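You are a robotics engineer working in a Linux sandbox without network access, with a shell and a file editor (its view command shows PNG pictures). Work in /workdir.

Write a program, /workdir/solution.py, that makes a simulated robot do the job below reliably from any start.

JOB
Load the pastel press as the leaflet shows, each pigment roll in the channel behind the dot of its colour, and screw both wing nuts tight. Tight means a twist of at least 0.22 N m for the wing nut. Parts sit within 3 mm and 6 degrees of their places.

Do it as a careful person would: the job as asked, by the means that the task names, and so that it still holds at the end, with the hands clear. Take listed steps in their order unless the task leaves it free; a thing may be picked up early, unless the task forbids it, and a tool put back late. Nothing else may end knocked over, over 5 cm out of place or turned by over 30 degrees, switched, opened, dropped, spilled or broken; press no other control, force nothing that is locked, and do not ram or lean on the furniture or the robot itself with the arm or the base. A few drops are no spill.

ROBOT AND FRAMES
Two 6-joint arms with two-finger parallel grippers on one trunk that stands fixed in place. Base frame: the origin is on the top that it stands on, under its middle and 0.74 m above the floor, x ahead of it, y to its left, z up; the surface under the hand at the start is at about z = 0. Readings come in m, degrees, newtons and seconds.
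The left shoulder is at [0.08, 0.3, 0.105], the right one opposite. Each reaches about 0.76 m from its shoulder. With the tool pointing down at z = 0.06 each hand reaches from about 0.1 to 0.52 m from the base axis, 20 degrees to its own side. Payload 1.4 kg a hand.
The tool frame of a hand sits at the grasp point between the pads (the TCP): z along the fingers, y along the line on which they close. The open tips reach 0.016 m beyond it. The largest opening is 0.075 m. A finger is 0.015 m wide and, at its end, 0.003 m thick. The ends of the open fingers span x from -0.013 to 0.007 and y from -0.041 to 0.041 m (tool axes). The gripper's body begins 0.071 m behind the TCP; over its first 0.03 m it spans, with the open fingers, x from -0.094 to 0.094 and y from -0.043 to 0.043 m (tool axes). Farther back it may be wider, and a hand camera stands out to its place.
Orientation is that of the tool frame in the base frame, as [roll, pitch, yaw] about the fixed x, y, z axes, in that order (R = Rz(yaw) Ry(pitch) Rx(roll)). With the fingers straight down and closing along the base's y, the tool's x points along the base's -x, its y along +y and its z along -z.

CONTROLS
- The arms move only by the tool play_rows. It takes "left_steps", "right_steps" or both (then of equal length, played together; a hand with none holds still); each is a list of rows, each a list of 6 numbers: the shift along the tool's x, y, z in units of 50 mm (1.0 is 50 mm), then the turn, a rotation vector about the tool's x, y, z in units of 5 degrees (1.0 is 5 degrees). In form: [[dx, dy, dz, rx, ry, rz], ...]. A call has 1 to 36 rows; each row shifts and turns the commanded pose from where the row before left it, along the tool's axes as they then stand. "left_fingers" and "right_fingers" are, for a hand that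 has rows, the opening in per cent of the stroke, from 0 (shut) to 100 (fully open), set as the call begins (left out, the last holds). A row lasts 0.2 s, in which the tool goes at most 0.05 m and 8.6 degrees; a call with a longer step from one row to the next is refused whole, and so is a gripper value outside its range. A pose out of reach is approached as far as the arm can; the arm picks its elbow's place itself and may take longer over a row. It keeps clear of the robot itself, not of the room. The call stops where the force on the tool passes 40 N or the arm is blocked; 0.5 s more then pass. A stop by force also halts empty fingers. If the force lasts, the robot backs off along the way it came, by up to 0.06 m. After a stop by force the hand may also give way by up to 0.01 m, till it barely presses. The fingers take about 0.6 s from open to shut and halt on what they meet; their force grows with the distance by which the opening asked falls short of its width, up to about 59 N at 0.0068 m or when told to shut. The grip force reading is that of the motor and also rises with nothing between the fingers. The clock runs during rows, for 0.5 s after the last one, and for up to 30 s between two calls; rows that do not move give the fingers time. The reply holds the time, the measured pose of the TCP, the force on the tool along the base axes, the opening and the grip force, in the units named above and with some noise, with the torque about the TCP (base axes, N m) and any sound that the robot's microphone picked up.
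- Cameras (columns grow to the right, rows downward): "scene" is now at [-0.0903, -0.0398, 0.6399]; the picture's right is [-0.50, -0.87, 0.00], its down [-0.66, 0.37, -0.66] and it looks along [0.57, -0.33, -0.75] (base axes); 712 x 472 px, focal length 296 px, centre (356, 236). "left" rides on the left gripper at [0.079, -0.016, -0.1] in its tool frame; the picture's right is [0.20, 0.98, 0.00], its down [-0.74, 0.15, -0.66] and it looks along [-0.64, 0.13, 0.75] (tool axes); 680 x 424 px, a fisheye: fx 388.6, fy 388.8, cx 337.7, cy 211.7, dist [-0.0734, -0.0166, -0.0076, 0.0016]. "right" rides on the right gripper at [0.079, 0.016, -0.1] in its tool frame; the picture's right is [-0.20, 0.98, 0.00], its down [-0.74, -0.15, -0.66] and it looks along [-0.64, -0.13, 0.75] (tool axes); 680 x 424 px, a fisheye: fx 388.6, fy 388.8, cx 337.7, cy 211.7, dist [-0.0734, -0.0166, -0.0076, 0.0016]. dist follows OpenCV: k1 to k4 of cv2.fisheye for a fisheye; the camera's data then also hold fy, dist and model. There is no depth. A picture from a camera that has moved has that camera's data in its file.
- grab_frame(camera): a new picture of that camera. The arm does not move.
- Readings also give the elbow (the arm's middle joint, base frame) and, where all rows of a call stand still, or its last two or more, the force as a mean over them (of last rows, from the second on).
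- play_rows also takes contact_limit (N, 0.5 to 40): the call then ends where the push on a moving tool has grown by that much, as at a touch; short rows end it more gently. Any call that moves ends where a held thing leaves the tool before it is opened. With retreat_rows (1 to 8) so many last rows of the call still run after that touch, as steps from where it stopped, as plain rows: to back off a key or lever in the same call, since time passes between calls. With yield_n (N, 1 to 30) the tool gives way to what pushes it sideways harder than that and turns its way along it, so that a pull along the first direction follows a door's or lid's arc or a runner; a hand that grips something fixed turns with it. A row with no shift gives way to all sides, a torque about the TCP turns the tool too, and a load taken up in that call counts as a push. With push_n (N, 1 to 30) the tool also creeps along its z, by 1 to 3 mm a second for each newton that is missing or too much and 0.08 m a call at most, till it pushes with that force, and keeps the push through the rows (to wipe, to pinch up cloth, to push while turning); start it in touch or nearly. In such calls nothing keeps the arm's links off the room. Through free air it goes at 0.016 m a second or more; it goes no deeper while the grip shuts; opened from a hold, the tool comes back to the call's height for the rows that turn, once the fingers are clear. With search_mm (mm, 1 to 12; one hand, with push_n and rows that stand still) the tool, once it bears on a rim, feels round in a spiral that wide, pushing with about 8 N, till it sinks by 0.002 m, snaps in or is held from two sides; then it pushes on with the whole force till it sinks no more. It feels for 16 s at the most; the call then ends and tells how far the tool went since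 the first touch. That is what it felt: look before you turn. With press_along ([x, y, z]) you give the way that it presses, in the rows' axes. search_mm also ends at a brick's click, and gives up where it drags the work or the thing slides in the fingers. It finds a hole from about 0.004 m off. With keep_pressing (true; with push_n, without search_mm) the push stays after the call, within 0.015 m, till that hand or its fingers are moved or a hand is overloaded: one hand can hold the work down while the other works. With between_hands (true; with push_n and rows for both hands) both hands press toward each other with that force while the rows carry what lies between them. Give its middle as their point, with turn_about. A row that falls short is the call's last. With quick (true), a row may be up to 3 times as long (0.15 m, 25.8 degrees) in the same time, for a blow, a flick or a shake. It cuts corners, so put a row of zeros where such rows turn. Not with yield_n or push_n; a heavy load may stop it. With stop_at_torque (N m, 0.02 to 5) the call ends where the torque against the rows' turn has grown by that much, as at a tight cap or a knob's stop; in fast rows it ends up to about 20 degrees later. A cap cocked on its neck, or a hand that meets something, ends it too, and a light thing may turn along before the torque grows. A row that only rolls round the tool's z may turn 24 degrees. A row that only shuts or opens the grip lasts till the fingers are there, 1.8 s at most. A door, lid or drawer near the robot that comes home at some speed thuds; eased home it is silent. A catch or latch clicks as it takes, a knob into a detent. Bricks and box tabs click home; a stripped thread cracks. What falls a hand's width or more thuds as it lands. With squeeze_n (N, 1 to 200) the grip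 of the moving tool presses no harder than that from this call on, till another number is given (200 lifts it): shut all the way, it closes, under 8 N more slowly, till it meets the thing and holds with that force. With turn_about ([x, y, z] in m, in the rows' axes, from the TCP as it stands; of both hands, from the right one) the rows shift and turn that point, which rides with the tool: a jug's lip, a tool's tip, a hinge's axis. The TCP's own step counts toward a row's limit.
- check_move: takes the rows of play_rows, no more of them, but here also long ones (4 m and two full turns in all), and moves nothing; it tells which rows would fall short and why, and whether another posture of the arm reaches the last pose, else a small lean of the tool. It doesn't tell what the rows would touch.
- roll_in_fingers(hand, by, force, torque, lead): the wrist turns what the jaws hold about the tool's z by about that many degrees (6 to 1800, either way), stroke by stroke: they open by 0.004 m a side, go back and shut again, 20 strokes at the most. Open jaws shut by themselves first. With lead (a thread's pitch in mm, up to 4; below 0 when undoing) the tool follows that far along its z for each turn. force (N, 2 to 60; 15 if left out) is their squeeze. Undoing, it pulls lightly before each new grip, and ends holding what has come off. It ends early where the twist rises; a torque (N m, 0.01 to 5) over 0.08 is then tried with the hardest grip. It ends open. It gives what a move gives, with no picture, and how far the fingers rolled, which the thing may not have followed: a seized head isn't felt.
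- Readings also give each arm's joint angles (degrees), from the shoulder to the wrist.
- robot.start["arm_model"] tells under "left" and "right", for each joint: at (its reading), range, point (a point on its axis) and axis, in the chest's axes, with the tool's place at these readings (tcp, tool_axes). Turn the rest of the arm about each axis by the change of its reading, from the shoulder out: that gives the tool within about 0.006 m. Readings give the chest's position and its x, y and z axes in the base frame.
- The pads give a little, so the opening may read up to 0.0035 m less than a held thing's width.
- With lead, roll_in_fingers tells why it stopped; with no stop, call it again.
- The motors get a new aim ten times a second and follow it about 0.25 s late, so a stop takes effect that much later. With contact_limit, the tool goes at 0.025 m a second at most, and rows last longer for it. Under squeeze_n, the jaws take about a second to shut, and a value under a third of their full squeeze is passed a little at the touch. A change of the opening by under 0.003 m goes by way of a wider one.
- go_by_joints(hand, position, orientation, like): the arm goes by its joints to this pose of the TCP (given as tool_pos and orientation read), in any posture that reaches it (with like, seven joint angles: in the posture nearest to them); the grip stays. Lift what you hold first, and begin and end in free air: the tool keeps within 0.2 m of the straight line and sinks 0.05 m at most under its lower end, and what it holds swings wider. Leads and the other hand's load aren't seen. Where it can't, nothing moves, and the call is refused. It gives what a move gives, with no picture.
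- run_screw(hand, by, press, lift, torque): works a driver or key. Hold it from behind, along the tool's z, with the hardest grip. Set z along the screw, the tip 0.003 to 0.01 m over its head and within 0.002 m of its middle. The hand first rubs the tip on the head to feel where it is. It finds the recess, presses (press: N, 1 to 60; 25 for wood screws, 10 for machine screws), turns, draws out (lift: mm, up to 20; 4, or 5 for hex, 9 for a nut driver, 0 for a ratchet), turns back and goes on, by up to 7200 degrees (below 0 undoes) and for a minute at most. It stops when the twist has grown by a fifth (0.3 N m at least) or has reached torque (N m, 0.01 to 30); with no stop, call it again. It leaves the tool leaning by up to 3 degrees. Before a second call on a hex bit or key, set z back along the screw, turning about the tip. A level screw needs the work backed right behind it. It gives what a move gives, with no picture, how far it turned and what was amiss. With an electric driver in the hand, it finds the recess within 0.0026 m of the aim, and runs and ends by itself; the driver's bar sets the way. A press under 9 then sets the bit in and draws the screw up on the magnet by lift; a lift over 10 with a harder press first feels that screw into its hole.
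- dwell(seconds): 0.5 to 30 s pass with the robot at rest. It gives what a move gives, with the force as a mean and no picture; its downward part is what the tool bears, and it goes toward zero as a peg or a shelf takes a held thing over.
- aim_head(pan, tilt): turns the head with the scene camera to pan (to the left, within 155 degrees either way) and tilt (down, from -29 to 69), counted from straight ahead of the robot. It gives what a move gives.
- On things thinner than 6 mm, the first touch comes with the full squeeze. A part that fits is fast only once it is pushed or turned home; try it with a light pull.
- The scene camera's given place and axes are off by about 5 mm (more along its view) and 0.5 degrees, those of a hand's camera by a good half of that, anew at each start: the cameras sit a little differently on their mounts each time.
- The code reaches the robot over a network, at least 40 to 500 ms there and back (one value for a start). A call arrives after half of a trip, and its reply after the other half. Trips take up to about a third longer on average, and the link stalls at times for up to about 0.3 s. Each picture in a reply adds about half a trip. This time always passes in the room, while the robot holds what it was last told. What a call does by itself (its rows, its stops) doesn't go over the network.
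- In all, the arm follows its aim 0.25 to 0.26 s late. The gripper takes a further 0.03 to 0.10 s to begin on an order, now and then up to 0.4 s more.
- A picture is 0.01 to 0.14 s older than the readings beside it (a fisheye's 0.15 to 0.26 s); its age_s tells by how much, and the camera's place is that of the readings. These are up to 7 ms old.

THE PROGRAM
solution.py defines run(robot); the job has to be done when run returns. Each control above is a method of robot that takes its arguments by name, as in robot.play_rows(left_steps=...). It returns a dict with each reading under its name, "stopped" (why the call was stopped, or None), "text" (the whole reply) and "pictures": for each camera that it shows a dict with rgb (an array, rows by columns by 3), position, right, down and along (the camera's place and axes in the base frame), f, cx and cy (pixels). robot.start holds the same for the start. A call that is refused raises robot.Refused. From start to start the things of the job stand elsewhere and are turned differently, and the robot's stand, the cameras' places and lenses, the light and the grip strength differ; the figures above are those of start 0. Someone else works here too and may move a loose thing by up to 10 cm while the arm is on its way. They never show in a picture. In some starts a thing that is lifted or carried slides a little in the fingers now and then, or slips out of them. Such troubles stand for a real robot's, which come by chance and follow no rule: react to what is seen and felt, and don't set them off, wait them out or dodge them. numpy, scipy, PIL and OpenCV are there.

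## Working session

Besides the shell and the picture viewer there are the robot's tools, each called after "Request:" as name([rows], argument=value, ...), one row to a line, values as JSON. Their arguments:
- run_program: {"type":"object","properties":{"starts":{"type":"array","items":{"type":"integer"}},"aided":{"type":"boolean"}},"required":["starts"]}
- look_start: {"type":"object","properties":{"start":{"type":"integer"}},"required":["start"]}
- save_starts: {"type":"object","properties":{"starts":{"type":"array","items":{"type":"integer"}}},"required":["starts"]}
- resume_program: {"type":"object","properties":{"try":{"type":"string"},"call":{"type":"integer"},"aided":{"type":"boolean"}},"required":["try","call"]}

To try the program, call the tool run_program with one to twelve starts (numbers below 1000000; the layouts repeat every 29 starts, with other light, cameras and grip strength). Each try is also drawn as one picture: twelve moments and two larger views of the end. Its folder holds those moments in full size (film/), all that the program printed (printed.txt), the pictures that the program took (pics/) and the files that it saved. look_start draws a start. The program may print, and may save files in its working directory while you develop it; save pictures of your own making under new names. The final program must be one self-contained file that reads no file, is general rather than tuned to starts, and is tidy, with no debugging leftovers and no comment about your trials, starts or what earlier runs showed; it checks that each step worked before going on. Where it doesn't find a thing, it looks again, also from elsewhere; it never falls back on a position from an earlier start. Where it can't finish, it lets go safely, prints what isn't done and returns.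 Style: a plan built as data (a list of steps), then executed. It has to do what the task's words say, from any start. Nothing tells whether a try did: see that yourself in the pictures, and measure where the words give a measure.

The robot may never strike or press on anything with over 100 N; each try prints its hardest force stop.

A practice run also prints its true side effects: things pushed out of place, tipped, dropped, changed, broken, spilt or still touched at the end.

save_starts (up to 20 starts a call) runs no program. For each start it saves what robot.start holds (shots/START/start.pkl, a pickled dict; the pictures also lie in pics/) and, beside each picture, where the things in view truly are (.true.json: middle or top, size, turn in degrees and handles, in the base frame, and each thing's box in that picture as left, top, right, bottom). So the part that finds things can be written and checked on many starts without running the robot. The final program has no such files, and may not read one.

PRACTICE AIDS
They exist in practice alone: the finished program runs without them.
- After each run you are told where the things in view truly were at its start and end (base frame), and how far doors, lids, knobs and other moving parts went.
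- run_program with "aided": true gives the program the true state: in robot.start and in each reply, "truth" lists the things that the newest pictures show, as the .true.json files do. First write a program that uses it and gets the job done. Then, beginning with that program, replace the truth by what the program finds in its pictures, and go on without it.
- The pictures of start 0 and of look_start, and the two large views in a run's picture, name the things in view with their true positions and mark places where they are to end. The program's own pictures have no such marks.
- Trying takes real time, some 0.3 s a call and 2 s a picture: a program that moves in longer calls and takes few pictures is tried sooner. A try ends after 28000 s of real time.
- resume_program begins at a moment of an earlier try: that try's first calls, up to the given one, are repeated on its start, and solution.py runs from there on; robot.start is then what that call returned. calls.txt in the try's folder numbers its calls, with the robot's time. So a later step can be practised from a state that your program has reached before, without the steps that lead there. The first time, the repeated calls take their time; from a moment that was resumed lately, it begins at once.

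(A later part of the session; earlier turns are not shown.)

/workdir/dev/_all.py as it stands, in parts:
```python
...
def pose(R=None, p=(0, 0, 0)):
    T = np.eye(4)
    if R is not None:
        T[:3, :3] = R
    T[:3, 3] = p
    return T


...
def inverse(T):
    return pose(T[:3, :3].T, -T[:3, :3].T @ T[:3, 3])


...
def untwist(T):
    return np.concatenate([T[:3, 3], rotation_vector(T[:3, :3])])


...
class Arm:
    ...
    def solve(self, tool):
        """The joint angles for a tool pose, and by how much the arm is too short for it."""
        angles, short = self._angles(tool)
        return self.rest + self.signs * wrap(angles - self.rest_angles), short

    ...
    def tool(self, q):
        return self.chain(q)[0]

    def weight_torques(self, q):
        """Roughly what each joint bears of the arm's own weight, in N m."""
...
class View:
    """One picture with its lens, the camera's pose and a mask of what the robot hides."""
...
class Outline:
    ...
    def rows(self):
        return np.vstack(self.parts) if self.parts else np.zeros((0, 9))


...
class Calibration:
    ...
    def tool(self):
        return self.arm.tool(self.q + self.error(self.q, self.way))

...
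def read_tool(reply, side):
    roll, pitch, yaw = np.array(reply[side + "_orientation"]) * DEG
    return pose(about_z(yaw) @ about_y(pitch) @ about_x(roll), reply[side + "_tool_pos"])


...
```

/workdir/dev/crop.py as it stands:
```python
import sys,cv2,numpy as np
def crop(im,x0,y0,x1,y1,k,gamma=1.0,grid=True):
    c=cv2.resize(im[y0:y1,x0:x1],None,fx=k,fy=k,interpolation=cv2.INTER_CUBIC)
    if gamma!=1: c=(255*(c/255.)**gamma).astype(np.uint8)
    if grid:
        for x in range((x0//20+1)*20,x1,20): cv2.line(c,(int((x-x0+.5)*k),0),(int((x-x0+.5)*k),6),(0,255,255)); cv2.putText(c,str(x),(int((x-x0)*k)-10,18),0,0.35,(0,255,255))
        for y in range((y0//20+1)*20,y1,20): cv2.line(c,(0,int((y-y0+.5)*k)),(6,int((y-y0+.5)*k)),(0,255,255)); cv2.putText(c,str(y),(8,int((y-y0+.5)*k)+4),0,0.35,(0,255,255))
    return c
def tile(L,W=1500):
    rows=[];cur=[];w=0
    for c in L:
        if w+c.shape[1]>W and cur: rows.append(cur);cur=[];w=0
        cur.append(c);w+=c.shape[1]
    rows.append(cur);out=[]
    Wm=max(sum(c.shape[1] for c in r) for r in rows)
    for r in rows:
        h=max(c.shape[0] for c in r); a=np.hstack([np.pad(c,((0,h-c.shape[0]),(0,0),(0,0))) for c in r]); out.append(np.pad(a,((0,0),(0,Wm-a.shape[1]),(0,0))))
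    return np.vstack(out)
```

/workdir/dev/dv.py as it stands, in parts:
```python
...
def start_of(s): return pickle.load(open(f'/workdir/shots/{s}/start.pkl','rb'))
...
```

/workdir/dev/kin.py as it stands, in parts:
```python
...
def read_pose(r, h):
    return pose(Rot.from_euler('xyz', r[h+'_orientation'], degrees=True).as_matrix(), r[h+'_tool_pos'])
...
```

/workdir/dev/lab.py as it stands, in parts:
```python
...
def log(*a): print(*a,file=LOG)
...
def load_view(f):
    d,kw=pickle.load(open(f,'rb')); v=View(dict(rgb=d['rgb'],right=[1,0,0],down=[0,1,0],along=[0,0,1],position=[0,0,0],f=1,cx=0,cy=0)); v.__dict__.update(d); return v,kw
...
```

```bash
cd /workdir; awk '/STEP 10/{f=1} f' runs/035_start212/log.txt | grep -v "  fix" | grep -v "^[0-9]* track" | cut -c1-200 | head -90
```

```text
STEP 10 set the upper mould on the studs cpu 24
120 pull plan seen=84. solved=1. hook=[-68.   0.  20.] axes=[-15.  50.  20.] steps=11.
122 pull plan seen=117. solved=1. hook=[-68.   0.  20.] axes=[  0.  50. -35.] steps=16.
130 over hole miss=[ 0.6 -0.1  0.4 -0.   0.1 -0.1]
133 hooked miss=[ 6.1 -0.7 23.6 -0.8 -3.4  0.1] F=[-12.    3.5   6. ]
135 pulled way=[11.481 37.716  0.   ] miss=[ -1.2 -30.4 -11.4  -3.3   0.4  -2.9] F=[-5.2  1.2  8.9]
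138 pull plan seen=111. solved=1. hook=[-68.   0.  20.] axes=[ 0. 50. 35.] steps=14.
140 pull plan seen=111. solved=1. hook=[-68.   0.  20.] axes=[ 15.  50. -20.] steps=12.
148 over hole miss=[ 1.5 -0.2  3.2 -0.5 -0.3 -0. ]
151 hooked miss=[ 1.3  0.2  5.3 -0.5 -1.4  0.3] F=[-2.3  0.7  4.5]
153 pulled way=[15.307 36.955  0.   ] miss=[  8.1 -18.5  21.1  -2.6  -3.2  -1.2] F=[-5.5  0.5  1.4]
156 found upper mould share 0.63 n 168 true=[-13.2   5.2 -13.6]
158 pull plan seen=94. solved=1. hook=[-68.   0.  20.] axes=[ 0. 50. 35.] steps=14.
160 pull plan seen=184. solved=1. hook=[-68.   0.  20.] axes=[ 15.  50. -20.] steps=14.
164 TROUBLE why=set the upper mould on the studs: the upper mould is not where it was seen @ fit_mould>within_grasp>pull_closer>close_in
167 pull plan seen=162. solved=1. hook=[-68.   0.  20.] axes=[ 0. 50. 35.] steps=15.
169 pull plan seen=102. solved=1. hook=[-68.   0.  20.] axes=[ 15.  50. -20.] steps=11.
175 over hole miss=[-0.1  0.4  0.1 -0.1  0.2 -0.4]
178 hooked miss=[-0.5  0.6 -0.2 -0.3 -1.   0.2] F=[ 0.1 -1.4  5.8]
180 pulled way=[ 7.654 38.478  0.   ] miss=[  3.9 -30.1  17.4  -3.3  -3.2  -2.7] F=[0.  0.3 3.3]
183 pull plan seen=59. solved=1. hook=[-68.   0.  20.] axes=[  0.  45. -35.] steps=10.
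185 pull plan seen=152. solved=1. hook=[-68.   0.  20.] axes=[-15.  50.  20.] steps=15.
193 over hole miss=[-1.3  0.6 -5.2  0.1  0.4 -0. ]
196 hooked miss=[ 2.8  0.5  3.8 -0.6 -1.8 -0.1] F=[-2.7  1.1  4.8]
198 pulled way=[  0.    -38.478   0.   ] miss=[21.4 22.3 18.   0.9 -4.7  3.1] F=[-3.5  0.6  2.1]
201 pull plan seen=81. solved=1. hook=[-68.   0.  20.] axes=[ 0. 50. 35.] steps=14.
203 pull plan seen=110. solved=1. hook=[-68.   0.  20.] axes=[ 0. 50. 35.] steps=15.
211 over hole miss=[-1.   0.4 -4.5  0.2  0.2  0. ]
214 hooked miss=[ 2.4 -0.5  4.6 -0.7 -1.8  0. ] F=[-1.4  0.   6.7]
216 pulled way=[20.137 30.137  0.   ] miss=[ 9.3  5.1  4.1  0.1 -2.1  0.9] F=[-1.4 -2.8  5. ]
219 pull plan seen=139. solved=1. hook=[-68.   0.  20.] axes=[ 15.  50. -35.] steps=13.
221 pull plan seen=155. solved=1. hook=[-68.   0.  20.] axes=[ 15.  50. -35.] steps=12.
229 over hole miss=[ 2.5 -0.4  3.4  0.2 -0.6 -0.2]
232 hooked miss=[ 2.3 -0.1  4.7 -0.6 -1.6  0.3] F=[-7.3  1.3  2.4]
234 pulled way=[11.481 37.716  0.   ] miss=[  4.1 -25.6  20.4  -2.7  -2.9  -1.9] F=[-2.4 -0.1  2.8]
237 pull plan seen=96. solved=1. hook=[-68.   0.  20.] axes=[ 15.  45. -50.] steps=10.
239 pull plan seen=151. solved=1. hook=[-68.   0.  20.] axes=[-15.  50.  35.] steps=17.
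247 over hole miss=[ 4.  -1.4  8.8 -0.4 -0.6  0.3]
250 hooked miss=[10.6 -2.1 28.7 -1.2 -4.  -0.1] F=[-3.1  1.3  4.8]
252 pulled way=[-14.725 -35.549   0.   ] miss=[ -1.3 -21.2  13.3  -2.2  -1.   -2.2] F=[-14.4  12.    4.8]
255 pull plan seen=165. solved=1. hook=[-68.   0.  20.] axes=[ 15.  50. -50.] steps=15.
257 pull plan seen=142. solved=1. hook=[-68.   0.  20.] axes=[  0.  45. -65.] steps=12.
265 over hole miss=[-1.1  0.7 -8.8  0.4  1.3  0.6]
268 hooked miss=[17.6 -3.  52.2 -1.3 -7.   0.3] F=[-3.6  2.6  4.5]
   STOP 269 stopped in row 10 (left hand): the force on the tool passed its limit at 40 N (the readings are from after the stop); the commanded pose is now the measured one
269 TROUBLE why=set the upper mould on the studs: stopped in row 10 (left hand): the force on the tool passed its limit at 40 N (the readings are  @ fit_mould>within_grasp>pull_closer>run>_play>_take
272 carry plan lean=50. at=[-84.426   0.     27.866] askew=0. to=[0.666 0.207]
274 TROUBLE why=set the upper mould on the studs: the upper mould is not where it was seen @ fit_mould>within_grasp>carry_closer>pick>close_in
277 pull plan seen=84. solved=1. hook=[-68.   0.  20.] axes=[ 15.  50. -35.] steps=11.
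279 pull plan seen=153. solved=1. hook=[-68.   0.  20.] axes=[ 15.  50. -35.] steps=12.
283 TROUBLE why=set the upper mould on the studs: the upper mould is not where it was seen @ fit_mould>within_grasp>pull_closer>close_in
286 pull plan seen=130. solved=1. hook=[-68.   0.  20.] axes=[-15.  50.  35.] steps=15.
288 pull plan seen=150. solved=1. hook=[-68.   0.  20.] axes=[ 15.  50. -35.] steps=13.
296 over hole miss=[-0.7  0.  -6.3  0.5  0.5 -0.1]
299 hooked miss=[ 3.1 -1.1  5.1 -0.6 -1.9  0.2] F=[ 3.7 -1.8  6.5]
301 pulled way=[21.796 32.62   0.   ] miss=[  7.2 -23.9  18.7  -3.   -3.6  -1.8] F=[-2.1  0.   2.1]
304 pull plan seen=136. solved=1. hook=[-68.   0.  20.] axes=[ 15.  50. -50.] steps=10.
306 pull plan seen=157. solved=1. hook=[-68.   0.  20.] axes=[  0.  50. -50.] steps=12.
314 over hole miss=[-1.7  0.8 -0.7  0.3  0.2  0. ]
317 hooked miss=[-2.2  1.2  2.8  0.1 -0.3 -0.1] F=[-21.    5.3   4.1]
319 pulled way=[ 3.827 39.239  0.   ] miss=[  7.5 -14.4  19.   -2.   -3.4  -0.9] F=[ 2.3 -1.7  5.3]
322 pull plan seen=121. solved=1. hook=[-68.   0.  20.] axes=[ 15.  50. -65.] steps=9.
324 pull plan seen=83. solved=1. hook=[-68.   0.  20.] axes=[ 15.  50. -50.] steps=10.
332 over hole miss=[ 1.3  0.2 -0.9  0.1 -0.2 -0.2]
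335 hooked miss=[-5.3  1.4 -3.5  0.2  0.7  0. ] F=[1.6 0.1 6. ]
337 pulled way=[-14.725  35.549   0.   ] miss=[  8.9 -13.7  19.8  -2.3  -3.5  -1.2] F=[ 6.3 -2.   5. ]
340 pull plan seen=48. solved=1. hook=[-68.   0.  20.] axes=[-15.  55.   0.] steps=8.
342 pull plan seen=139. solved=1. hook=[-68.   0.  20.] axes=[  0.  50. -50.] steps=10.
348 over hole miss=[ 0.1  0.3  0.4 -0.1  0.6  0.3]
351 hooked miss=[-1.   1.1 -4.2  0.4  0.4 -0. ] F=[-16.4   4.3   7.2]
353 pulled way=[ 3.827 37.716  0.   ] miss=[  2.7 -16.2  13.9  -2.1  -2.   -1.6] F=[-6.9  0.2  4.5]
356 pull plan seen=135. solved=1. hook=[-68.   0.  20.] axes=[  0.  45. -80.] steps=9.
358 pull plan seen=60. solved=1. hook=[-68.   0.  20.] axes=[ 15.  50. -50.] steps=9.
366 over hole miss=[-1.3  0.4 -6.4  0.2  0.8 -0.2]
369 hooked miss=[-0.5 -0.1 -0.2 -0.5 -1.1  0.2] F=[ 2.6 -0.4  7. ]
371 pulled way=[-18.552  34.787   0.   ] miss=[12.3 -9.1 17.1 -1.5 -4.  -0.8] F=[-3.6 -1.5  2. ]
374 pull plan seen=66. solved=1. hook=[-68.   0.  20.] axes=[ 0. 50. 20.] steps=8.
376 pull plan seen=143. solved=1. hook=[-68.   0.  20.] axes=[  0.  45. -80.] steps=9.
384 over hole miss=[-1.2  0.2 -9.5  0.2  1.4 -0.1]
387 hooked miss=[0.8 3.5 0.2 0.8 0.2 0.5] F=[-15.6   3.4   7.6]
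389 pulled way=[ 0.    38.478  0.   ] miss=[ 8.3 -3.  19.1  0.1 -3.2 -0.7] F=[-25.6   1.3   5.1]
392 pull plan seen=139. solved=1. hook=[-68.   0.  20.] axes=[ 15.  45. -65.] steps=10.
394 pull plan seen=147. solved=1. hook=[-68.   0.  20.] axes=[  0.  45. -80.] steps=9.
401 over hole miss=[0.2 0.2 1.2 0.4 0.2 0.3]
404 hooked miss=[-5.9  0.9 -9.1  0.3  1.2  0.1] F=[-12.4   4.2   6.3]
406 pulled way=[ 0.    38.478  0.   ] miss=[  8.3 -16.5  18.9  -2.6  -3.5  -1.2] F=[ 3.  -3.4  5.5]
409 pull plan seen=109. solved=1. hook=[-68.   0.  20.] axes=[  0.  45. -65.] steps=8.
411 pull plan seen=101. solved=1. hook=[-68.   0.  20.] axes=[ 15.  50. -50.] steps=10.
419 over hole miss=[ 1.6 -0.3  1.6 -0.4  0.2  0.1]
422 hooked miss=[ 5.3 -0.5  8.  -0.7 -2.8  0.4] F=[-6.1  2.4  2.6]
```

```bash
cd /workdir; sed -n '262,270p' runs/035_start212/calls.txt | cut -c1-400; ls runs/035_start212 | head -20; ls runs/035_start212/dbg | sed -n '20,60p' | tr '\n' ' '; cat dev/dbg.py; ls runs | tail -8
```

```text
262 630.0 s play_rows
263 631.5 s play_rows
264 633.2 s play_rows
265 634.7 s play_rows
266 637.8 s play_rows
267 640.1 s play_rows
268 640.3 s grab_frame
269 643.0 s play_rows
270 647.0 s play_rows
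calls.txt
dbg
film
film.png
log.txt
pics
printed.txt
solution.py
views
0036held_lower_mould.jpg 0038held_lower_mould.jpg 0040held_lower_mould.jpg 0045held_lower_mould.jpg 0049track_lower_mould.jpg 0051track_red_roll.jpg 0053track_red_roll.jpg 0055track_red_roll.jpg 0062held_red_roll.jpg 0064held_red_roll.jpg 0066held_red_roll.jpg 0072track_red_roll.jpg 0074track_blue_roll.jpg 0076track_blue_roll.jpg 0078track_blue_roll.jpg 0083held_blue_roll.jpg 0085held_blue_roll.jpg 0087held_blue_roll.jpg 0094track_blue_roll.jpg 0096track_yellow_roll.jpg 0098track_yellow_roll.jpg 0100track_yellow_roll.jpg 0105held_yellow_roll.jpg 0107held_yellow_roll.jpg 0109held_yellow_roll.jpg 0116track_yellow_roll.jpg 0118track_blue_roll.jpg 0118track_red_roll.jpg 0118track_yellow_roll.jpg 0120track_upper_mould.jpg 0122track_upper_mould.jpg 0124track_upper_mould.jpg 0126track_upper_mould.jpg 0133hooked.jpg 0135pulled.jpg 0138track_upper_mould.jpg 0140track_upper_mould.jpg 0142track_upper_mould.jpg 0144track_upper_mould.jpg 0151hooked.jpg 0153pulled.jpg import sys,glob,cv2,numpy as np
sys.path.insert(0,'/workdir/dev')
from crop import tile
# dbg.py glob scale [x0 y0 x1 y1 in original px]
fs=sum([sorted(glob.glob(g)) for g in sys.argv[1].split(',')],[]); k=float(sys.argv[2]); L=[]
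for f in fs:
    im=cv2.imread(f); s=im.shape[1]/680
    if len(sys.argv)>3: x0,y0,x1,y1=[int(float(a)*s) for a in sys.argv[3:7]]; im=im[y0:y1,x0:x1]
    im=cv2.resize(im,None,fx=k/s,fy=k/s,interpolation=cv2.INTER_AREA if k<s else cv2.INTER_CUBIC); cv2.putText(im,f.split('start')[-1].replace('/dbg','').replace('/pics','')[:-4],(3,im.shape[0]-5),0,.45,(0,255,255),1); L.append(im)
cv2.imwrite('/workdir/v/a.png',tile(L,1900))
035_start222
035_start227
035_start228
036_start209
037_start209
038_start209
039_start209
040_start208
```

```bash
cd /workdir; cat solution.py; cat runs/039*/log.txt | cut -c1-220 | head -70
```

```text
import sys; sys.path.insert(0,'/workdir/dev')
from lab import *
@guarded
def run(robot):
    robot,job=restore('s5',robot); hand=job.hand; arm=hand.arm
    hand._learn=lambda *a:None
    raw=robot.r
    def go(q,n,tag):
        q0=arm.solve(hand.aim)[0]; rows=[]
        for k in range(1,n+1):
            T=arm.tool(q0+(q-q0)*k/n); s=untwist(inverse(hand.aim)@T); hand.aim=T; rows.append([float(x) for x in np.r_[s[:3]/.05,s[3:]/(5*DEG)]])
        rows+=[[0.]*6]*2
        c=raw.check_move(right_steps=rows)['text'].replace('\n',' | ')
        t0=hand.reply.get('time_s',0); r=raw.play_rows(right_steps=rows); hand.reply=r
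        a=np.array(r['right_joint angles'])[[0,1,3,4,5,6]]
        log(tag,n,'aim',(q/DEG)[1:4],'err',(a-q/DEG)[1:4],'dz',round(r['right_tool_pos'][2]/MM-hand.aim[2,3]/MM,1),hand.force(),r['stopped'],c[:150])
        if r['stopped']: hand.aim=read_tool(r,'right')
    q=np.array([-10,40,55,45,90,3])*DEG
    hand.run(hand.route(q,.02)); robot.aim_head(pan=-30.,tilt=30.)
    for e in (50,42,36,32,28,24):
        q=np.array([-10,75-e*.72,e,35,90,3])*DEG; go(q,6,f'elbow {e}')
        for n in (1,1,4,4):
            for s in (3,0)[:1]:
                q=q+np.array([0,3 if q[1]<(76-e*.72)*DEG else -3,0,0,0,0])*DEG; go(q,n,'   ')
elbow 50 6 aim [39. 50. 35.] err [ 0.8 -0.2  0.2] dz -6.6 [ 0.9 -0.9 -0.9] None every row is in reach
    1 aim [42. 50. 35.] err [-1.5  0.4 -0.4] dz 13.2 [-0.8  0.3  0.9] None every row is in reach
    1 aim [39. 50. 35.] err [1.4 0.  0.4] dz -16.2 [ 0.9 -0.8  0.2] None every row is in reach
    4 aim [42. 50. 35.] err [-0.9 -0.5 -0.2] dz 13.7 [-0.4  0.2  1.6] None every row is in reach
    4 aim [39. 50. 35.] err [ 2.  -0.9  0.3] dz -15.1 [ 1.  -0.4 -0.6] None every row is in reach
elbow 42 6 aim [44.76 42.   35.  ] err [-0.36 -0.7   0.  ] dz 8.3 [-4.4  0.8 -1.7] None every row is in reach
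    1 aim [47.76 42.   35.  ] err [-0.16 -0.6  -0.3 ] dz 6.7 [-0.7  0.2 -0.1] None every row is in reach
    1 aim [44.76 42.   35.  ] err [ 2.44 -1.6   0.6 ] dz -16.7 [ 0.2  0.6 -1.5] None every row is in reach
    4 aim [47.76 42.   35.  ] err [-0.06 -1.7   0.6 ] dz 10.5 [-0.2 -0.6 -0.1] None every row is in reach
    4 aim [44.76 42.   35.  ] err [ 1.74 -0.6   0.4 ] dz -15.4 [ 1.5 -0.4  0.1] None every row is in reach
elbow 36 6 aim [49.08 36.   35.  ] err [-0.58 -0.6   0.4 ] dz 9.3 [-0.5  0.8 -0.2] None every row is in reach
    1 aim [52.08 36.   35.  ] err [-0.48 -0.6   0.4 ] dz 7.7 [-5.9  1.1 -1.4] None every row is in reach
    1 aim [49.08 36.   35.  ] err [ 2.52 -1.6   1.3 ] dz -20.4 [-0.2 -0.3 -1.6] None every row is in reach
    4 aim [52.08 36.   35.  ] err [ 0.12  0.3  -0.4 ] dz -2.1 [ 0.8 -0.4  1.3] None every row is in reach
    4 aim [49.08 36.   35.  ] err [ 1.62 -1.2   0.8 ] dz -12.0 [ 4.3 -1.1  1.8] None every row is in reach
elbow 32 6 aim [51.96 32.   35.  ] err [-0.86  0.3  -0.2 ] dz 8.0 [-3.5  0.9 -1. ] None every row is in reach
    1 aim [54.96 32.   35.  ] err [ 0.24 -1.6   0.1 ] dz 8.2 [-5.5  1.9 -1.3] None every row is in reach
    1 aim [51.96 32.   35.  ] err [ 1.14  0.6  -0.4 ] dz -15.3 [ 6.4 -1.1  1.4] None every row is in reach
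    4 aim [54.96 32.   35.  ] err [-0.56 -0.5  -0.1 ] dz 9.6 [1.2 0.1 1. ] None every row is in reach
    4 aim [51.96 32.   35.  ] err [ 0.54  0.6  -0.2 ] dz -10.5 [ 4.7 -0.2  1.8] None every row is in reach
elbow 28 6 aim [54.84 28.   35.  ] err [-0.24 -1.5   0.4 ] dz 12.0 [-4.8  0.5 -1.4] None every row is in reach
    1 aim [57.84 28.   35.  ] err [-0.64 -0.2   0.  ] dz 8.9 [ 1.8 -0.2  0.7] None every row is in reach
    1 aim [54.84 28.   35.  ] err [ 1.56 -0.6   2.5 ] dz -21.4 [-19.7   4.   -7.8] None every row is in reach
    4 aim [57.84 28.   35.  ] err [1.56 0.9  5.2 ] dz -40.4 [ 2.  -0.4 -0.5] stopped in row 2 (right hand): the arm was blocked; the commanded pose is now the measured one every row is in reach
    4 aim [54.84 28.   35.  ] err [-1.74  1.8  -2.8 ] dz 15.9 [ 3.5 -0.8  1.9] None every row is in reach
elbow 24 6 aim [57.72 24.   35.  ] err [-4.22  4.2  -3.  ] dz 27.3 [-3.5  0.9 -1.5] None every row is in reach
    1 aim [60.72 24.   35.  ] err [-3.42  3.   -2.9 ] dz 26.3 [-2.6  0.4 -0.2] None every row is in reach
    1 aim [57.72 24.   35.  ] err [-2.02  4.2  -1.4 ] dz -3.8 [-13.    2.6  -6.1] None every row is in reach
    4 aim [60.72 24.   35.  ] err [-1.92  7.1  -0.7 ] dz -29.3 [-29.4   4.9 -11.3] None every row is in reach
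    4 aim [57.72 24.   35.  ] err [0.28 5.1  0.3 ] dz -41.5 [ 4.6 -0.6  0.8] None every row is in reach
```

```bash
cd /workdir; python dev/dbg.py 'runs/035_start212/dbg/0133*,runs/035_start212/dbg/0135*,runs/035_start212/dbg/0178*,runs/035_start212/dbg/0180*,runs/035_start212/dbg/0250*,runs/035_start212/dbg/0268*' 0.9; python - <<'E'
import sys; sys.path.insert(0,'/workdir/dev')
from lab import *
st=start_of(9); arm=Arm(st,'left')
for n in (126,133,135,178,180,250,252,268):
    v,kw=load_view(f'/workdir/runs/035_start212/views/{n:04d}.pkl')
    m=inverse(read_tool(st,'left'))@View(st['pictures']['left']).read_pose
    T=v.read_pose@inverse(m); print(n,kw['tag'],(T[:3,3]/MM).round(1),(arm.solve(T)[0]/DEG).round(1),arm.solve(T)[1],((v.pose@inverse(m))[:3,3]/MM).round(1))
print(arm.upper_arm,arm.forearm,arm.low/DEG,arm.high/DEG)
E
```

```text
126 track upper mould [695.8  52.4  85.4] [18.6 68.5 22.4 35.9 87.8 35.9] 0.0 [688.   56.2  76.6]
133 hooked [693.8  51.5  38.9] [18.7 76.8 13.8 40.5 87.7 36. ] 0.0005254382951290215 [684.3  56.3  27.6]
135 pulled [711.3 118.4  69.3] [ 15.6  73.3  13.8  44.1 100.   42.3] 0.0002918601368765983 [701.8 120.6  62.5]
178 hooked [695.7  57.8  57.6] [ 21.8  68.3  27.5  33.1 102.3  33.3] 0.0 [685.   64.1  42. ]
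180 pulled [701.6 131.9  39.3] [13.  68.  29.1 38.7 94.3 47.5] 0.0 [690.  134.6  26. ]
250 hooked [710.8  84.8  36.7] [ 18.   77.1  13.8  40.2  78.9 -42. ] 0.0007408354510464732 [699.3  94.9  16.2]
252 pulled [702.9  68.9  38.2] [ 20.4  76.8  13.8  39.6  84.8 -31.2] 9.766016921780585e-05 [696.1  78.   31.3]
268 hooked [696.8  88.1  -7.5] [14.2 80.9 13.8 45.4 86.8 65.1] 0.0010818533786999818 [686.3  92.5 -12.6]
0.2639972156974586 0.25224570441679334 [-148.  -88.    2.  -88.    2. -118.] [173. 118. 175.  88. 178. 118.]
```

View /workdir/v/a.png

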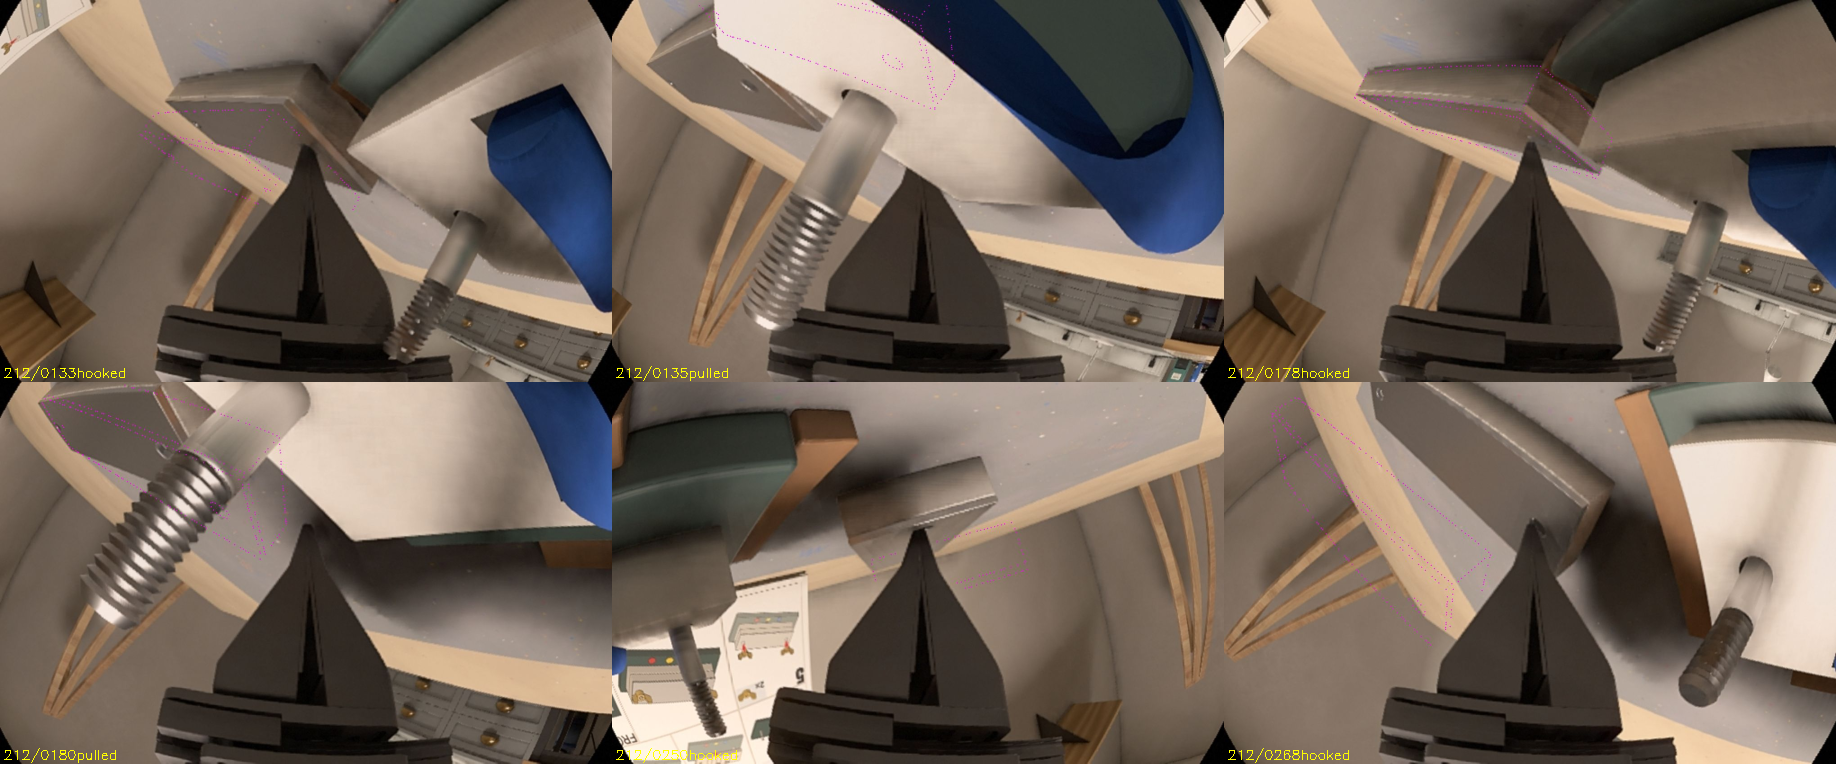

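```bash
cd /workdir; cat > solution.py <<'E'
import sys; sys.path.insert(0,'/workdir/dev')
from lab import *
@guarded
def run(robot):
    st=start_of(9)
    def show(r,tag): log(tag,r['time_s'],r['left_tool_pos'],r['left_orientation'],np.array(r['left_joint angles'])[[0,1,3,4,5,6]],r['left_elbow'],r['left_force'],r['left_ft_torque'],r.get('stopped'))
    log(robot.start['text'])
    show(robot.start,'start')
    for k in range(5): show(robot.dwell(seconds=.5),'dwell')
    robot.grab_frame(camera='left')
    robot.aim_head(pan=0.,tilt=35.); robot.grab_frame(camera='scene')
    for k in range(8):
        R=read_tool(robot.start,'left')[:3,:3]; d=R.T@np.array([-.002,.001,.003])/.05
        show(robot.play_rows(left_steps=[[float(x) for x in d]+[0.,0.,0.],[0.]*6,[0.]*6]),'up')
        if k%2: robot.grab_frame(camera='left')
E
```

```text
(no output)
```

Request:
resume_program(try="035_start212", call=267, aided=true)

```text
start 212: the program ran to its end; ended at 660 s after 20 calls; force stops 0; side effects: press upper is still touched; picture: runs/041_start212/film.png
truly, at the start (base frame, m): lower mould middle [0.689, 0.258, 0.017], turned -147.0 degrees; steel-backed upper mould middle [0.752, 0.02, 0.02], turned 149.0 degrees; blue pigment roll middle [0.29, 0.052, 0.026], turned 180.0 degrees; yellow pigment roll middle [0.235, 0.052, 0.026], turned 180.0 degrees; red pigment roll middle [0.345, 0.052, 0.026], turned 180.0 degrees; wing nut middle [0.33, 0.167, 0.023], turned 180.0 degrees; wing nut middle [0.245, 0.167, 0.023], turned 180.0 degrees; leaflet middle [0.556, -0.219, 0.133], turned 172.0 degrees; press bed middle [0.55, 0.093, 0.042], turned 180.0 degrees; press work board middle [0.55, 0.087, 0.011], turned 180.0 degrees
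truly, at the end (base frame, m): lower mould middle [0.551, 0.087, 0.033], turned -180.0 degrees; steel-backed upper mould middle [0.755, 0.035, 0.02], turned 132.0 degrees; blue pigment roll middle [0.585, 0.087, 0.042], turned -180.0 degrees; yellow pigment roll middle [0.551, 0.088, 0.042], turned -180.0 degrees; red pigment roll middle [0.517, 0.088, 0.042], turned -180.0 degrees; wing nut middle [0.33, 0.167, 0.023], turned -180.0 degrees; wing nut middle [0.245, 0.167, 0.023], turned -180.0 degrees; press bed middle [0.55, 0.093, 0.042], turned -180.0 degrees; press work board middle [0.55, 0.087, 0.011], turned -180.0 degrees; leaflet middle [0.556, -0.219, 0.133], turned 172.0 degrees
```

```bash
cd /workdir; cat runs/041_start212/log.txt | cut -c1-260; ls runs/041_start212/pics runs/041_start212/film
```

```text
time_s: 640.1
left_tool_pos: [0.699, 0.0893, -0.0002]
left_orientation: [-140.8, 13.8, -125.4]
left_force: [-4.1, 1.5, 4.6]
left_ft_torque: [-0.03, -0.01, 0.07]
left_opening: 0.0
left_gripper_force: 37.0
left_joint angles: [14.0, 79.1, 0.0, 16.4, 43.4, 86.7, 64.9]
left_elbow: [0.3299, 0.2293, 0.1518]
right_tool_pos: [0.3989, -0.3021, 0.1221]
right_orientation: [-179.6, -0.7, -179.8]
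right_force: [0.2, -0.1, 0.5]
right_ft_torque: [-0.03, 0.0, -0.01]
right_opening: 0.0749
right_gripper_force: 0.1
right_joint angles: [-0.1, 25.6, 0.0, 73.8, 81.2, 90.4, -0.3]
right_elbow: [0.1942, -0.3007, 0.3442]
left joints allow a turn about the tool's z of: [0.0, -50.0]
chest position: [-0.0002, -0.0001, 0.1053]
chest axes: [[1.0, 0.0, 0.0001], [0.0, 1.0, 0.0], [-0.0001, 0.0, 1.0]]
head pan, tilt: [-35.1, 52.0]
start 640.1 [0.699, 0.0893, -0.0002] [-140.8, 13.8, -125.4] [14.  79.1 16.4 43.4 86.7 64.9] [0.3299, 0.2293, 0.1518] [-4.1, 1.5, 4.6] [-0.03, -0.01, 0.07] None
dwell 641.3 [0.7052, 0.0872, 0.0223] [-138.0, 14.9, -124.7] [14.1 79.6 11.8 44.6 86.8 64.9] [0.3286, 0.232, 0.1516] [-1.8, 1.1, 3.1] [-0.03, 0.05, -0.02] None
dwell 642.5 [0.7144, 0.0848, 0.0569] [-133.6, 16.5, -123.5] [14.1 77.4 11.3 42.8 86.8 64.9] [0.3278, 0.2303, 0.1603] [-2.5, 1.2, 6.9] [0.04, 0.05, 0.0] None
dwell 643.6 [0.7144, 0.0848, 0.0568] [-133.6, 16.5, -123.5] [14.1 77.4 11.3 42.7 86.8 64.9] [0.3278, 0.2303, 0.1603] [-2.5, 1.3, 6.4] [0.01, 0.07, 0.01] None
dwell 644.8 [0.7144, 0.0848, 0.0568] [-133.6, 16.5, -123.5] [14.1 77.4 11.4 42.7 86.8 64.9] [0.3278, 0.2303, 0.1603] [-2.6, 1.0, 6.6] [0.04, 0.05, -0.03] None
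dwell 646.0 [0.7144, 0.0848, 0.0568] [-133.6, 16.5, -123.5] [14.1 77.4 11.4 42.7 86.8 64.9] [0.3278, 0.2303, 0.1603] [-2.2, 0.7, 5.6] [0.01, 0.05, 0.0] None
up 649.5 [0.7181, 0.0843, 0.0698] [-131.7, 17.1, -123.0] [14.1 74.6 15.4 39.7 86.8 64.9] [0.3266, 0.2346, 0.1764] [-0.8, 0.2, 4.5] [-0.03, -0.07, -0.01] None
up 650.8 [0.7213, 0.0843, 0.0956] [-128.6, 18.1, -122.0] [14.  69.3 22.3 34.8 86.8 64.9] [0.3189, 0.2348, 0.1988] [-5.4, 1.6, 7.1] [0.02, -0.11, -0.01] None
up 652.3 [0.7124, 0.0866, 0.0571] [-133.7, 16.5, -123.5] [14.  70.9 24.4 36.3 86.8 64.9] [0.3223, 0.2335, 0.194] [4.3, -1.4, 6.4] [0.03, 0.05, 0.03] None
up 653.6 [0.709, 0.0873, 0.0564] [-134.2, 16.3, -123.6] [14.  69.  27.9 35.1 86.8 64.9] [0.318, 0.2329, 0.1979] [5.5, 0.1, 6.1] [0.02, 0.04, -0.03] None
up 655.2 [0.7069, 0.0879, 0.0563] [-134.5, 16.2, -123.7] [14.  68.2 29.5 34.7 86.8 64.9] [0.3156, 0.2353, 0.202] [3.5, -1.8, 3.2] [-0.02, -0.01, 0.02] None
up 656.5 [0.7047, 0.0891, 0.056] [-134.7, 16.2, -123.8] [14.  66.9 31.9 33.8 86.8 64.9] [0.3137, 0.24, 0.2102] [4.6, -1.5, 2.3] [-0.03, 0.01, 0.0] None
up 658.0 [0.7039, 0.0895, 0.0559] [-134.5, 16.2, -123.7] [13.9 66.  33.7 32.7 86.8 64.9] [0.3109, 0.2352, 0.2133] [6.2, -2.7, 2.2] [-0.03, -0.01, -0.01] None
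up 659.3 [0.7021, 0.0904, 0.0563] [-134.6, 16.3, -123.7] [13.9 64.9 35.8 31.8 86.8 64.8] [0.3117, 0.2366, 0.2181] [6.0, -1.8, 3.1] [-0.05, -0.02, 0.0] None
runs/041_start212/film:
00_0s.png
01_42s.png
02_74s.png
03_102s.png
04_138s.png
05_177s.png
06_220s.png
07_277s.png
08_352s.png
09_439s.png
10_546s.png
11_660s.png

runs/041_start212/pics:
316_left.json
316_left.png
318_scene.json
318_scene.png
321_left.json
321_left.png
324_left.json
324_left.png
327_left.json
327_left.png
330_left.json
330_left.png
```

```bash
cd /workdir; cat > solution.py <<'E'
import sys; sys.path.insert(0,'/workdir/dev')
from lab import *
@guarded
def run(robot):
  for side,sg in (('left',1),('right',-1)):
    arm=Arm(robot.start,side); st={'aim':read_tool(robot.start,side)}
    def go(q,n=None):
        q0=arm.solve(st['aim'])[0]; rows=[]; n=n or max(4,int(np.abs(q-q0).max()/(3*DEG))+1)
        for k in range(1,n+1):
            T=arm.tool(q0+(q-q0)*k/n); s=untwist(inverse(st['aim'])@T); st['aim']=T; rows.append([float(x) for x in np.r_[s[:3]/.05,s[3:]/(5*DEG)]])
        rows+=[[0.]*6]*3
        r=robot.play_rows(**{side+'_steps':rows})
        if r['stopped']: st['aim']=read_tool(r,side); log('STOP',r['stopped'])
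        return (arm.solve(read_tool(r,side))[0]-q)/DEG
    go(np.array([0,-20,90,80,90,0])*DEG); go(np.array([50*sg,-20,90,80,90,0])*DEG)
    for p in ((-10,125,55),(5,100,65),(18,78,70),(30,62,55),(42,48,45),(52,38,35)):
        q=np.array([50*sg,*p,90,0])*DEG; go(q); out=[]
        for j in (0,1,2,3):
            d=np.eye(6)[j]*3*DEG; go(q+d); a=go(q); go(q-d); b=go(q); out.append((a[j]-b[j])/2)
        d=np.array([0,1,-1,0,0,0])*3*DEG; go(q+d); a=go(q); go(q-d); b=go(q)
        log(side,p,'z',arm.tool(q)[2,3].round(3),'tq',arm.weight_torques(q)[1:4].round(1),'fric',np.round(out,2),'out',((a-b)/2)[1:3].round(2),'mid',((a+b)/2)[1:4].round(2))
    go(np.array([50*sg,-20,90,80,90,0])*DEG)
E
```

```text
(no output)
```

Request:
run_program(starts=[209,208,212], aided=true)

```text
start 209: the program ran to its end; ended at 559 s after 258 calls; force stops 4, the hardest at 40 N; side effects: none; picture: runs/042_start209/film.png
truly, at the start (base frame, m): lower mould middle [0.767, -0.455, 0.019], turned -83.0 degrees; steel-backed upper mould middle [0.552, -0.519, 0.02], turned 159.0 degrees; blue pigment roll middle [0.242, -0.168, 0.026], turned 135.0 degrees; yellow pigment roll middle [0.203, -0.129, 0.026], turned 135.0 degrees; red pigment roll middle [0.281, -0.207, 0.026], turned 135.0 degrees; wing nut middle [0.351, -0.115, 0.023], turned 135.0 degrees; wing nut middle [0.29, -0.035, 0.023], turned -29.0 degrees; press bed middle [0.455, -0.323, 0.042], turned 135.0 degrees; press work board middle [0.45, -0.327, 0.011], turned 135.0 degrees; leaflet middle [0.242, -0.561, 0.133], turned 138.0 degrees
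truly, at the end (base frame, m): lower mould middle [0.767, -0.455, 0.019], turned -83.0 degrees; steel-backed upper mould middle [0.552, -0.519, 0.02], turned 159.0 degrees; blue pigment roll middle [0.242, -0.168, 0.026], turned 135.0 degrees; yellow pigment roll middle [0.203, -0.129, 0.026], turned 135.0 degrees; red pigment roll middle [0.281, -0.207, 0.026], turned 135.0 degrees; wing nut middle [0.351, -0.115, 0.023], turned 135.0 degrees; wing nut middle [0.29, -0.035, 0.023], turned -29.0 degrees; leaflet middle [0.214, -0.631, 0.133], turned 138.0 degrees; press bed middle [0.455, -0.323, 0.042], turned 135.0 degrees; press work board middle [0.45, -0.327, 0.011], turned 135.0 degrees

start 208: the program ran to its end; ended at 544 s after 258 calls; force stops 7, the hardest at 40 N; side effects: none; picture: runs/042_start208/film.png
truly, at the start (base frame, m): lower mould middle [0.771, -0.375, 0.019], turned -57.0 degrees; steel-backed upper mould middle [0.598, -0.501, 0.02], turned 25.0 degrees; blue pigment roll middle [0.242, -0.098, 0.026], turned 135.0 degrees; yellow pigment roll middle [0.203, -0.059, 0.026], turned 135.0 degrees; red pigment roll middle [0.281, -0.136, 0.026], turned 135.0 degrees; wing nut middle [0.337, -0.045, 0.023], turned 153.0 degrees; wing nut middle [0.274, 0.011, 0.023], turned -84.0 degrees; press bed middle [0.455, -0.252, 0.042], turned 135.0 degrees; press work board middle [0.45, -0.257, 0.011], turned 135.0 degrees; leaflet middle [0.275, -0.504, 0.133], turned 128.0 degrees
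truly, at the end (base frame, m): lower mould middle [0.771, -0.375, 0.019], turned -57.0 degrees; steel-backed upper mould middle [0.598, -0.501, 0.02], turned 25.0 degrees; blue pigment roll middle [0.242, -0.098, 0.026], turned 135.0 degrees; yellow pigment roll middle [0.203, -0.059, 0.026], turned 135.0 degrees; red pigment roll middle [0.281, -0.136, 0.026], turned 135.0 degrees; wing nut middle [0.337, -0.045, 0.023], turned 153.0 degrees; wing nut middle [0.274, 0.011, 0.023], turned -84.0 degrees; leaflet middle [0.196, -0.613, 0.133], turned 137.0 degrees; press bed middle [0.455, -0.252, 0.042], turned 135.0 degrees; press work board middle [0.45, -0.257, 0.011], turned 135.0 degrees

start 212: the program ran to its end; ended at 480 s after 258 calls; force stops 21, the hardest at 64 N; side effects: none; picture: runs/042_start212/film.png
truly, at the start (base frame, m): lower mould middle [0.689, 0.258, 0.017], turned -147.0 degrees; steel-backed upper mould middle [0.752, 0.02, 0.02], turned 149.0 degrees; blue pigment roll middle [0.29, 0.052, 0.026], turned 180.0 degrees; yellow pigment roll middle [0.235, 0.052, 0.026], turned 180.0 degrees; red pigment roll middle [0.345, 0.052, 0.026], turned 180.0 degrees; wing nut middle [0.33, 0.167, 0.023], turned 180.0 degrees; wing nut middle [0.245, 0.167, 0.023], turned 180.0 degrees; leaflet middle [0.556, -0.219, 0.133], turned 172.0 degrees; press bed middle [0.55, 0.093, 0.042], turned 180.0 degrees; press work board middle [0.55, 0.087, 0.011], turned 180.0 degrees
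truly, at the end (base frame, m): lower mould middle [0.689, 0.258, 0.017], turned -147.0 degrees; steel-backed upper mould middle [0.752, 0.02, 0.02], turned 149.0 degrees; blue pigment roll middle [0.29, 0.052, 0.026], turned 180.0 degrees; yellow pigment roll middle [0.235, 0.052, 0.026], turned 180.0 degrees; red pigment roll middle [0.345, 0.052, 0.026], turned 180.0 degrees; wing nut middle [0.33, 0.167, 0.023], turned 180.0 degrees; wing nut middle [0.245, 0.167, 0.023], turned 180.0 degrees; leaflet middle [0.559, -0.215, 0.133], turned 166.0 degrees; press work board middle [0.55, 0.087, 0.011], turned 180.0 degrees; press bed middle [0.55, 0.093, 0.042], turned 180.0 degrees
```

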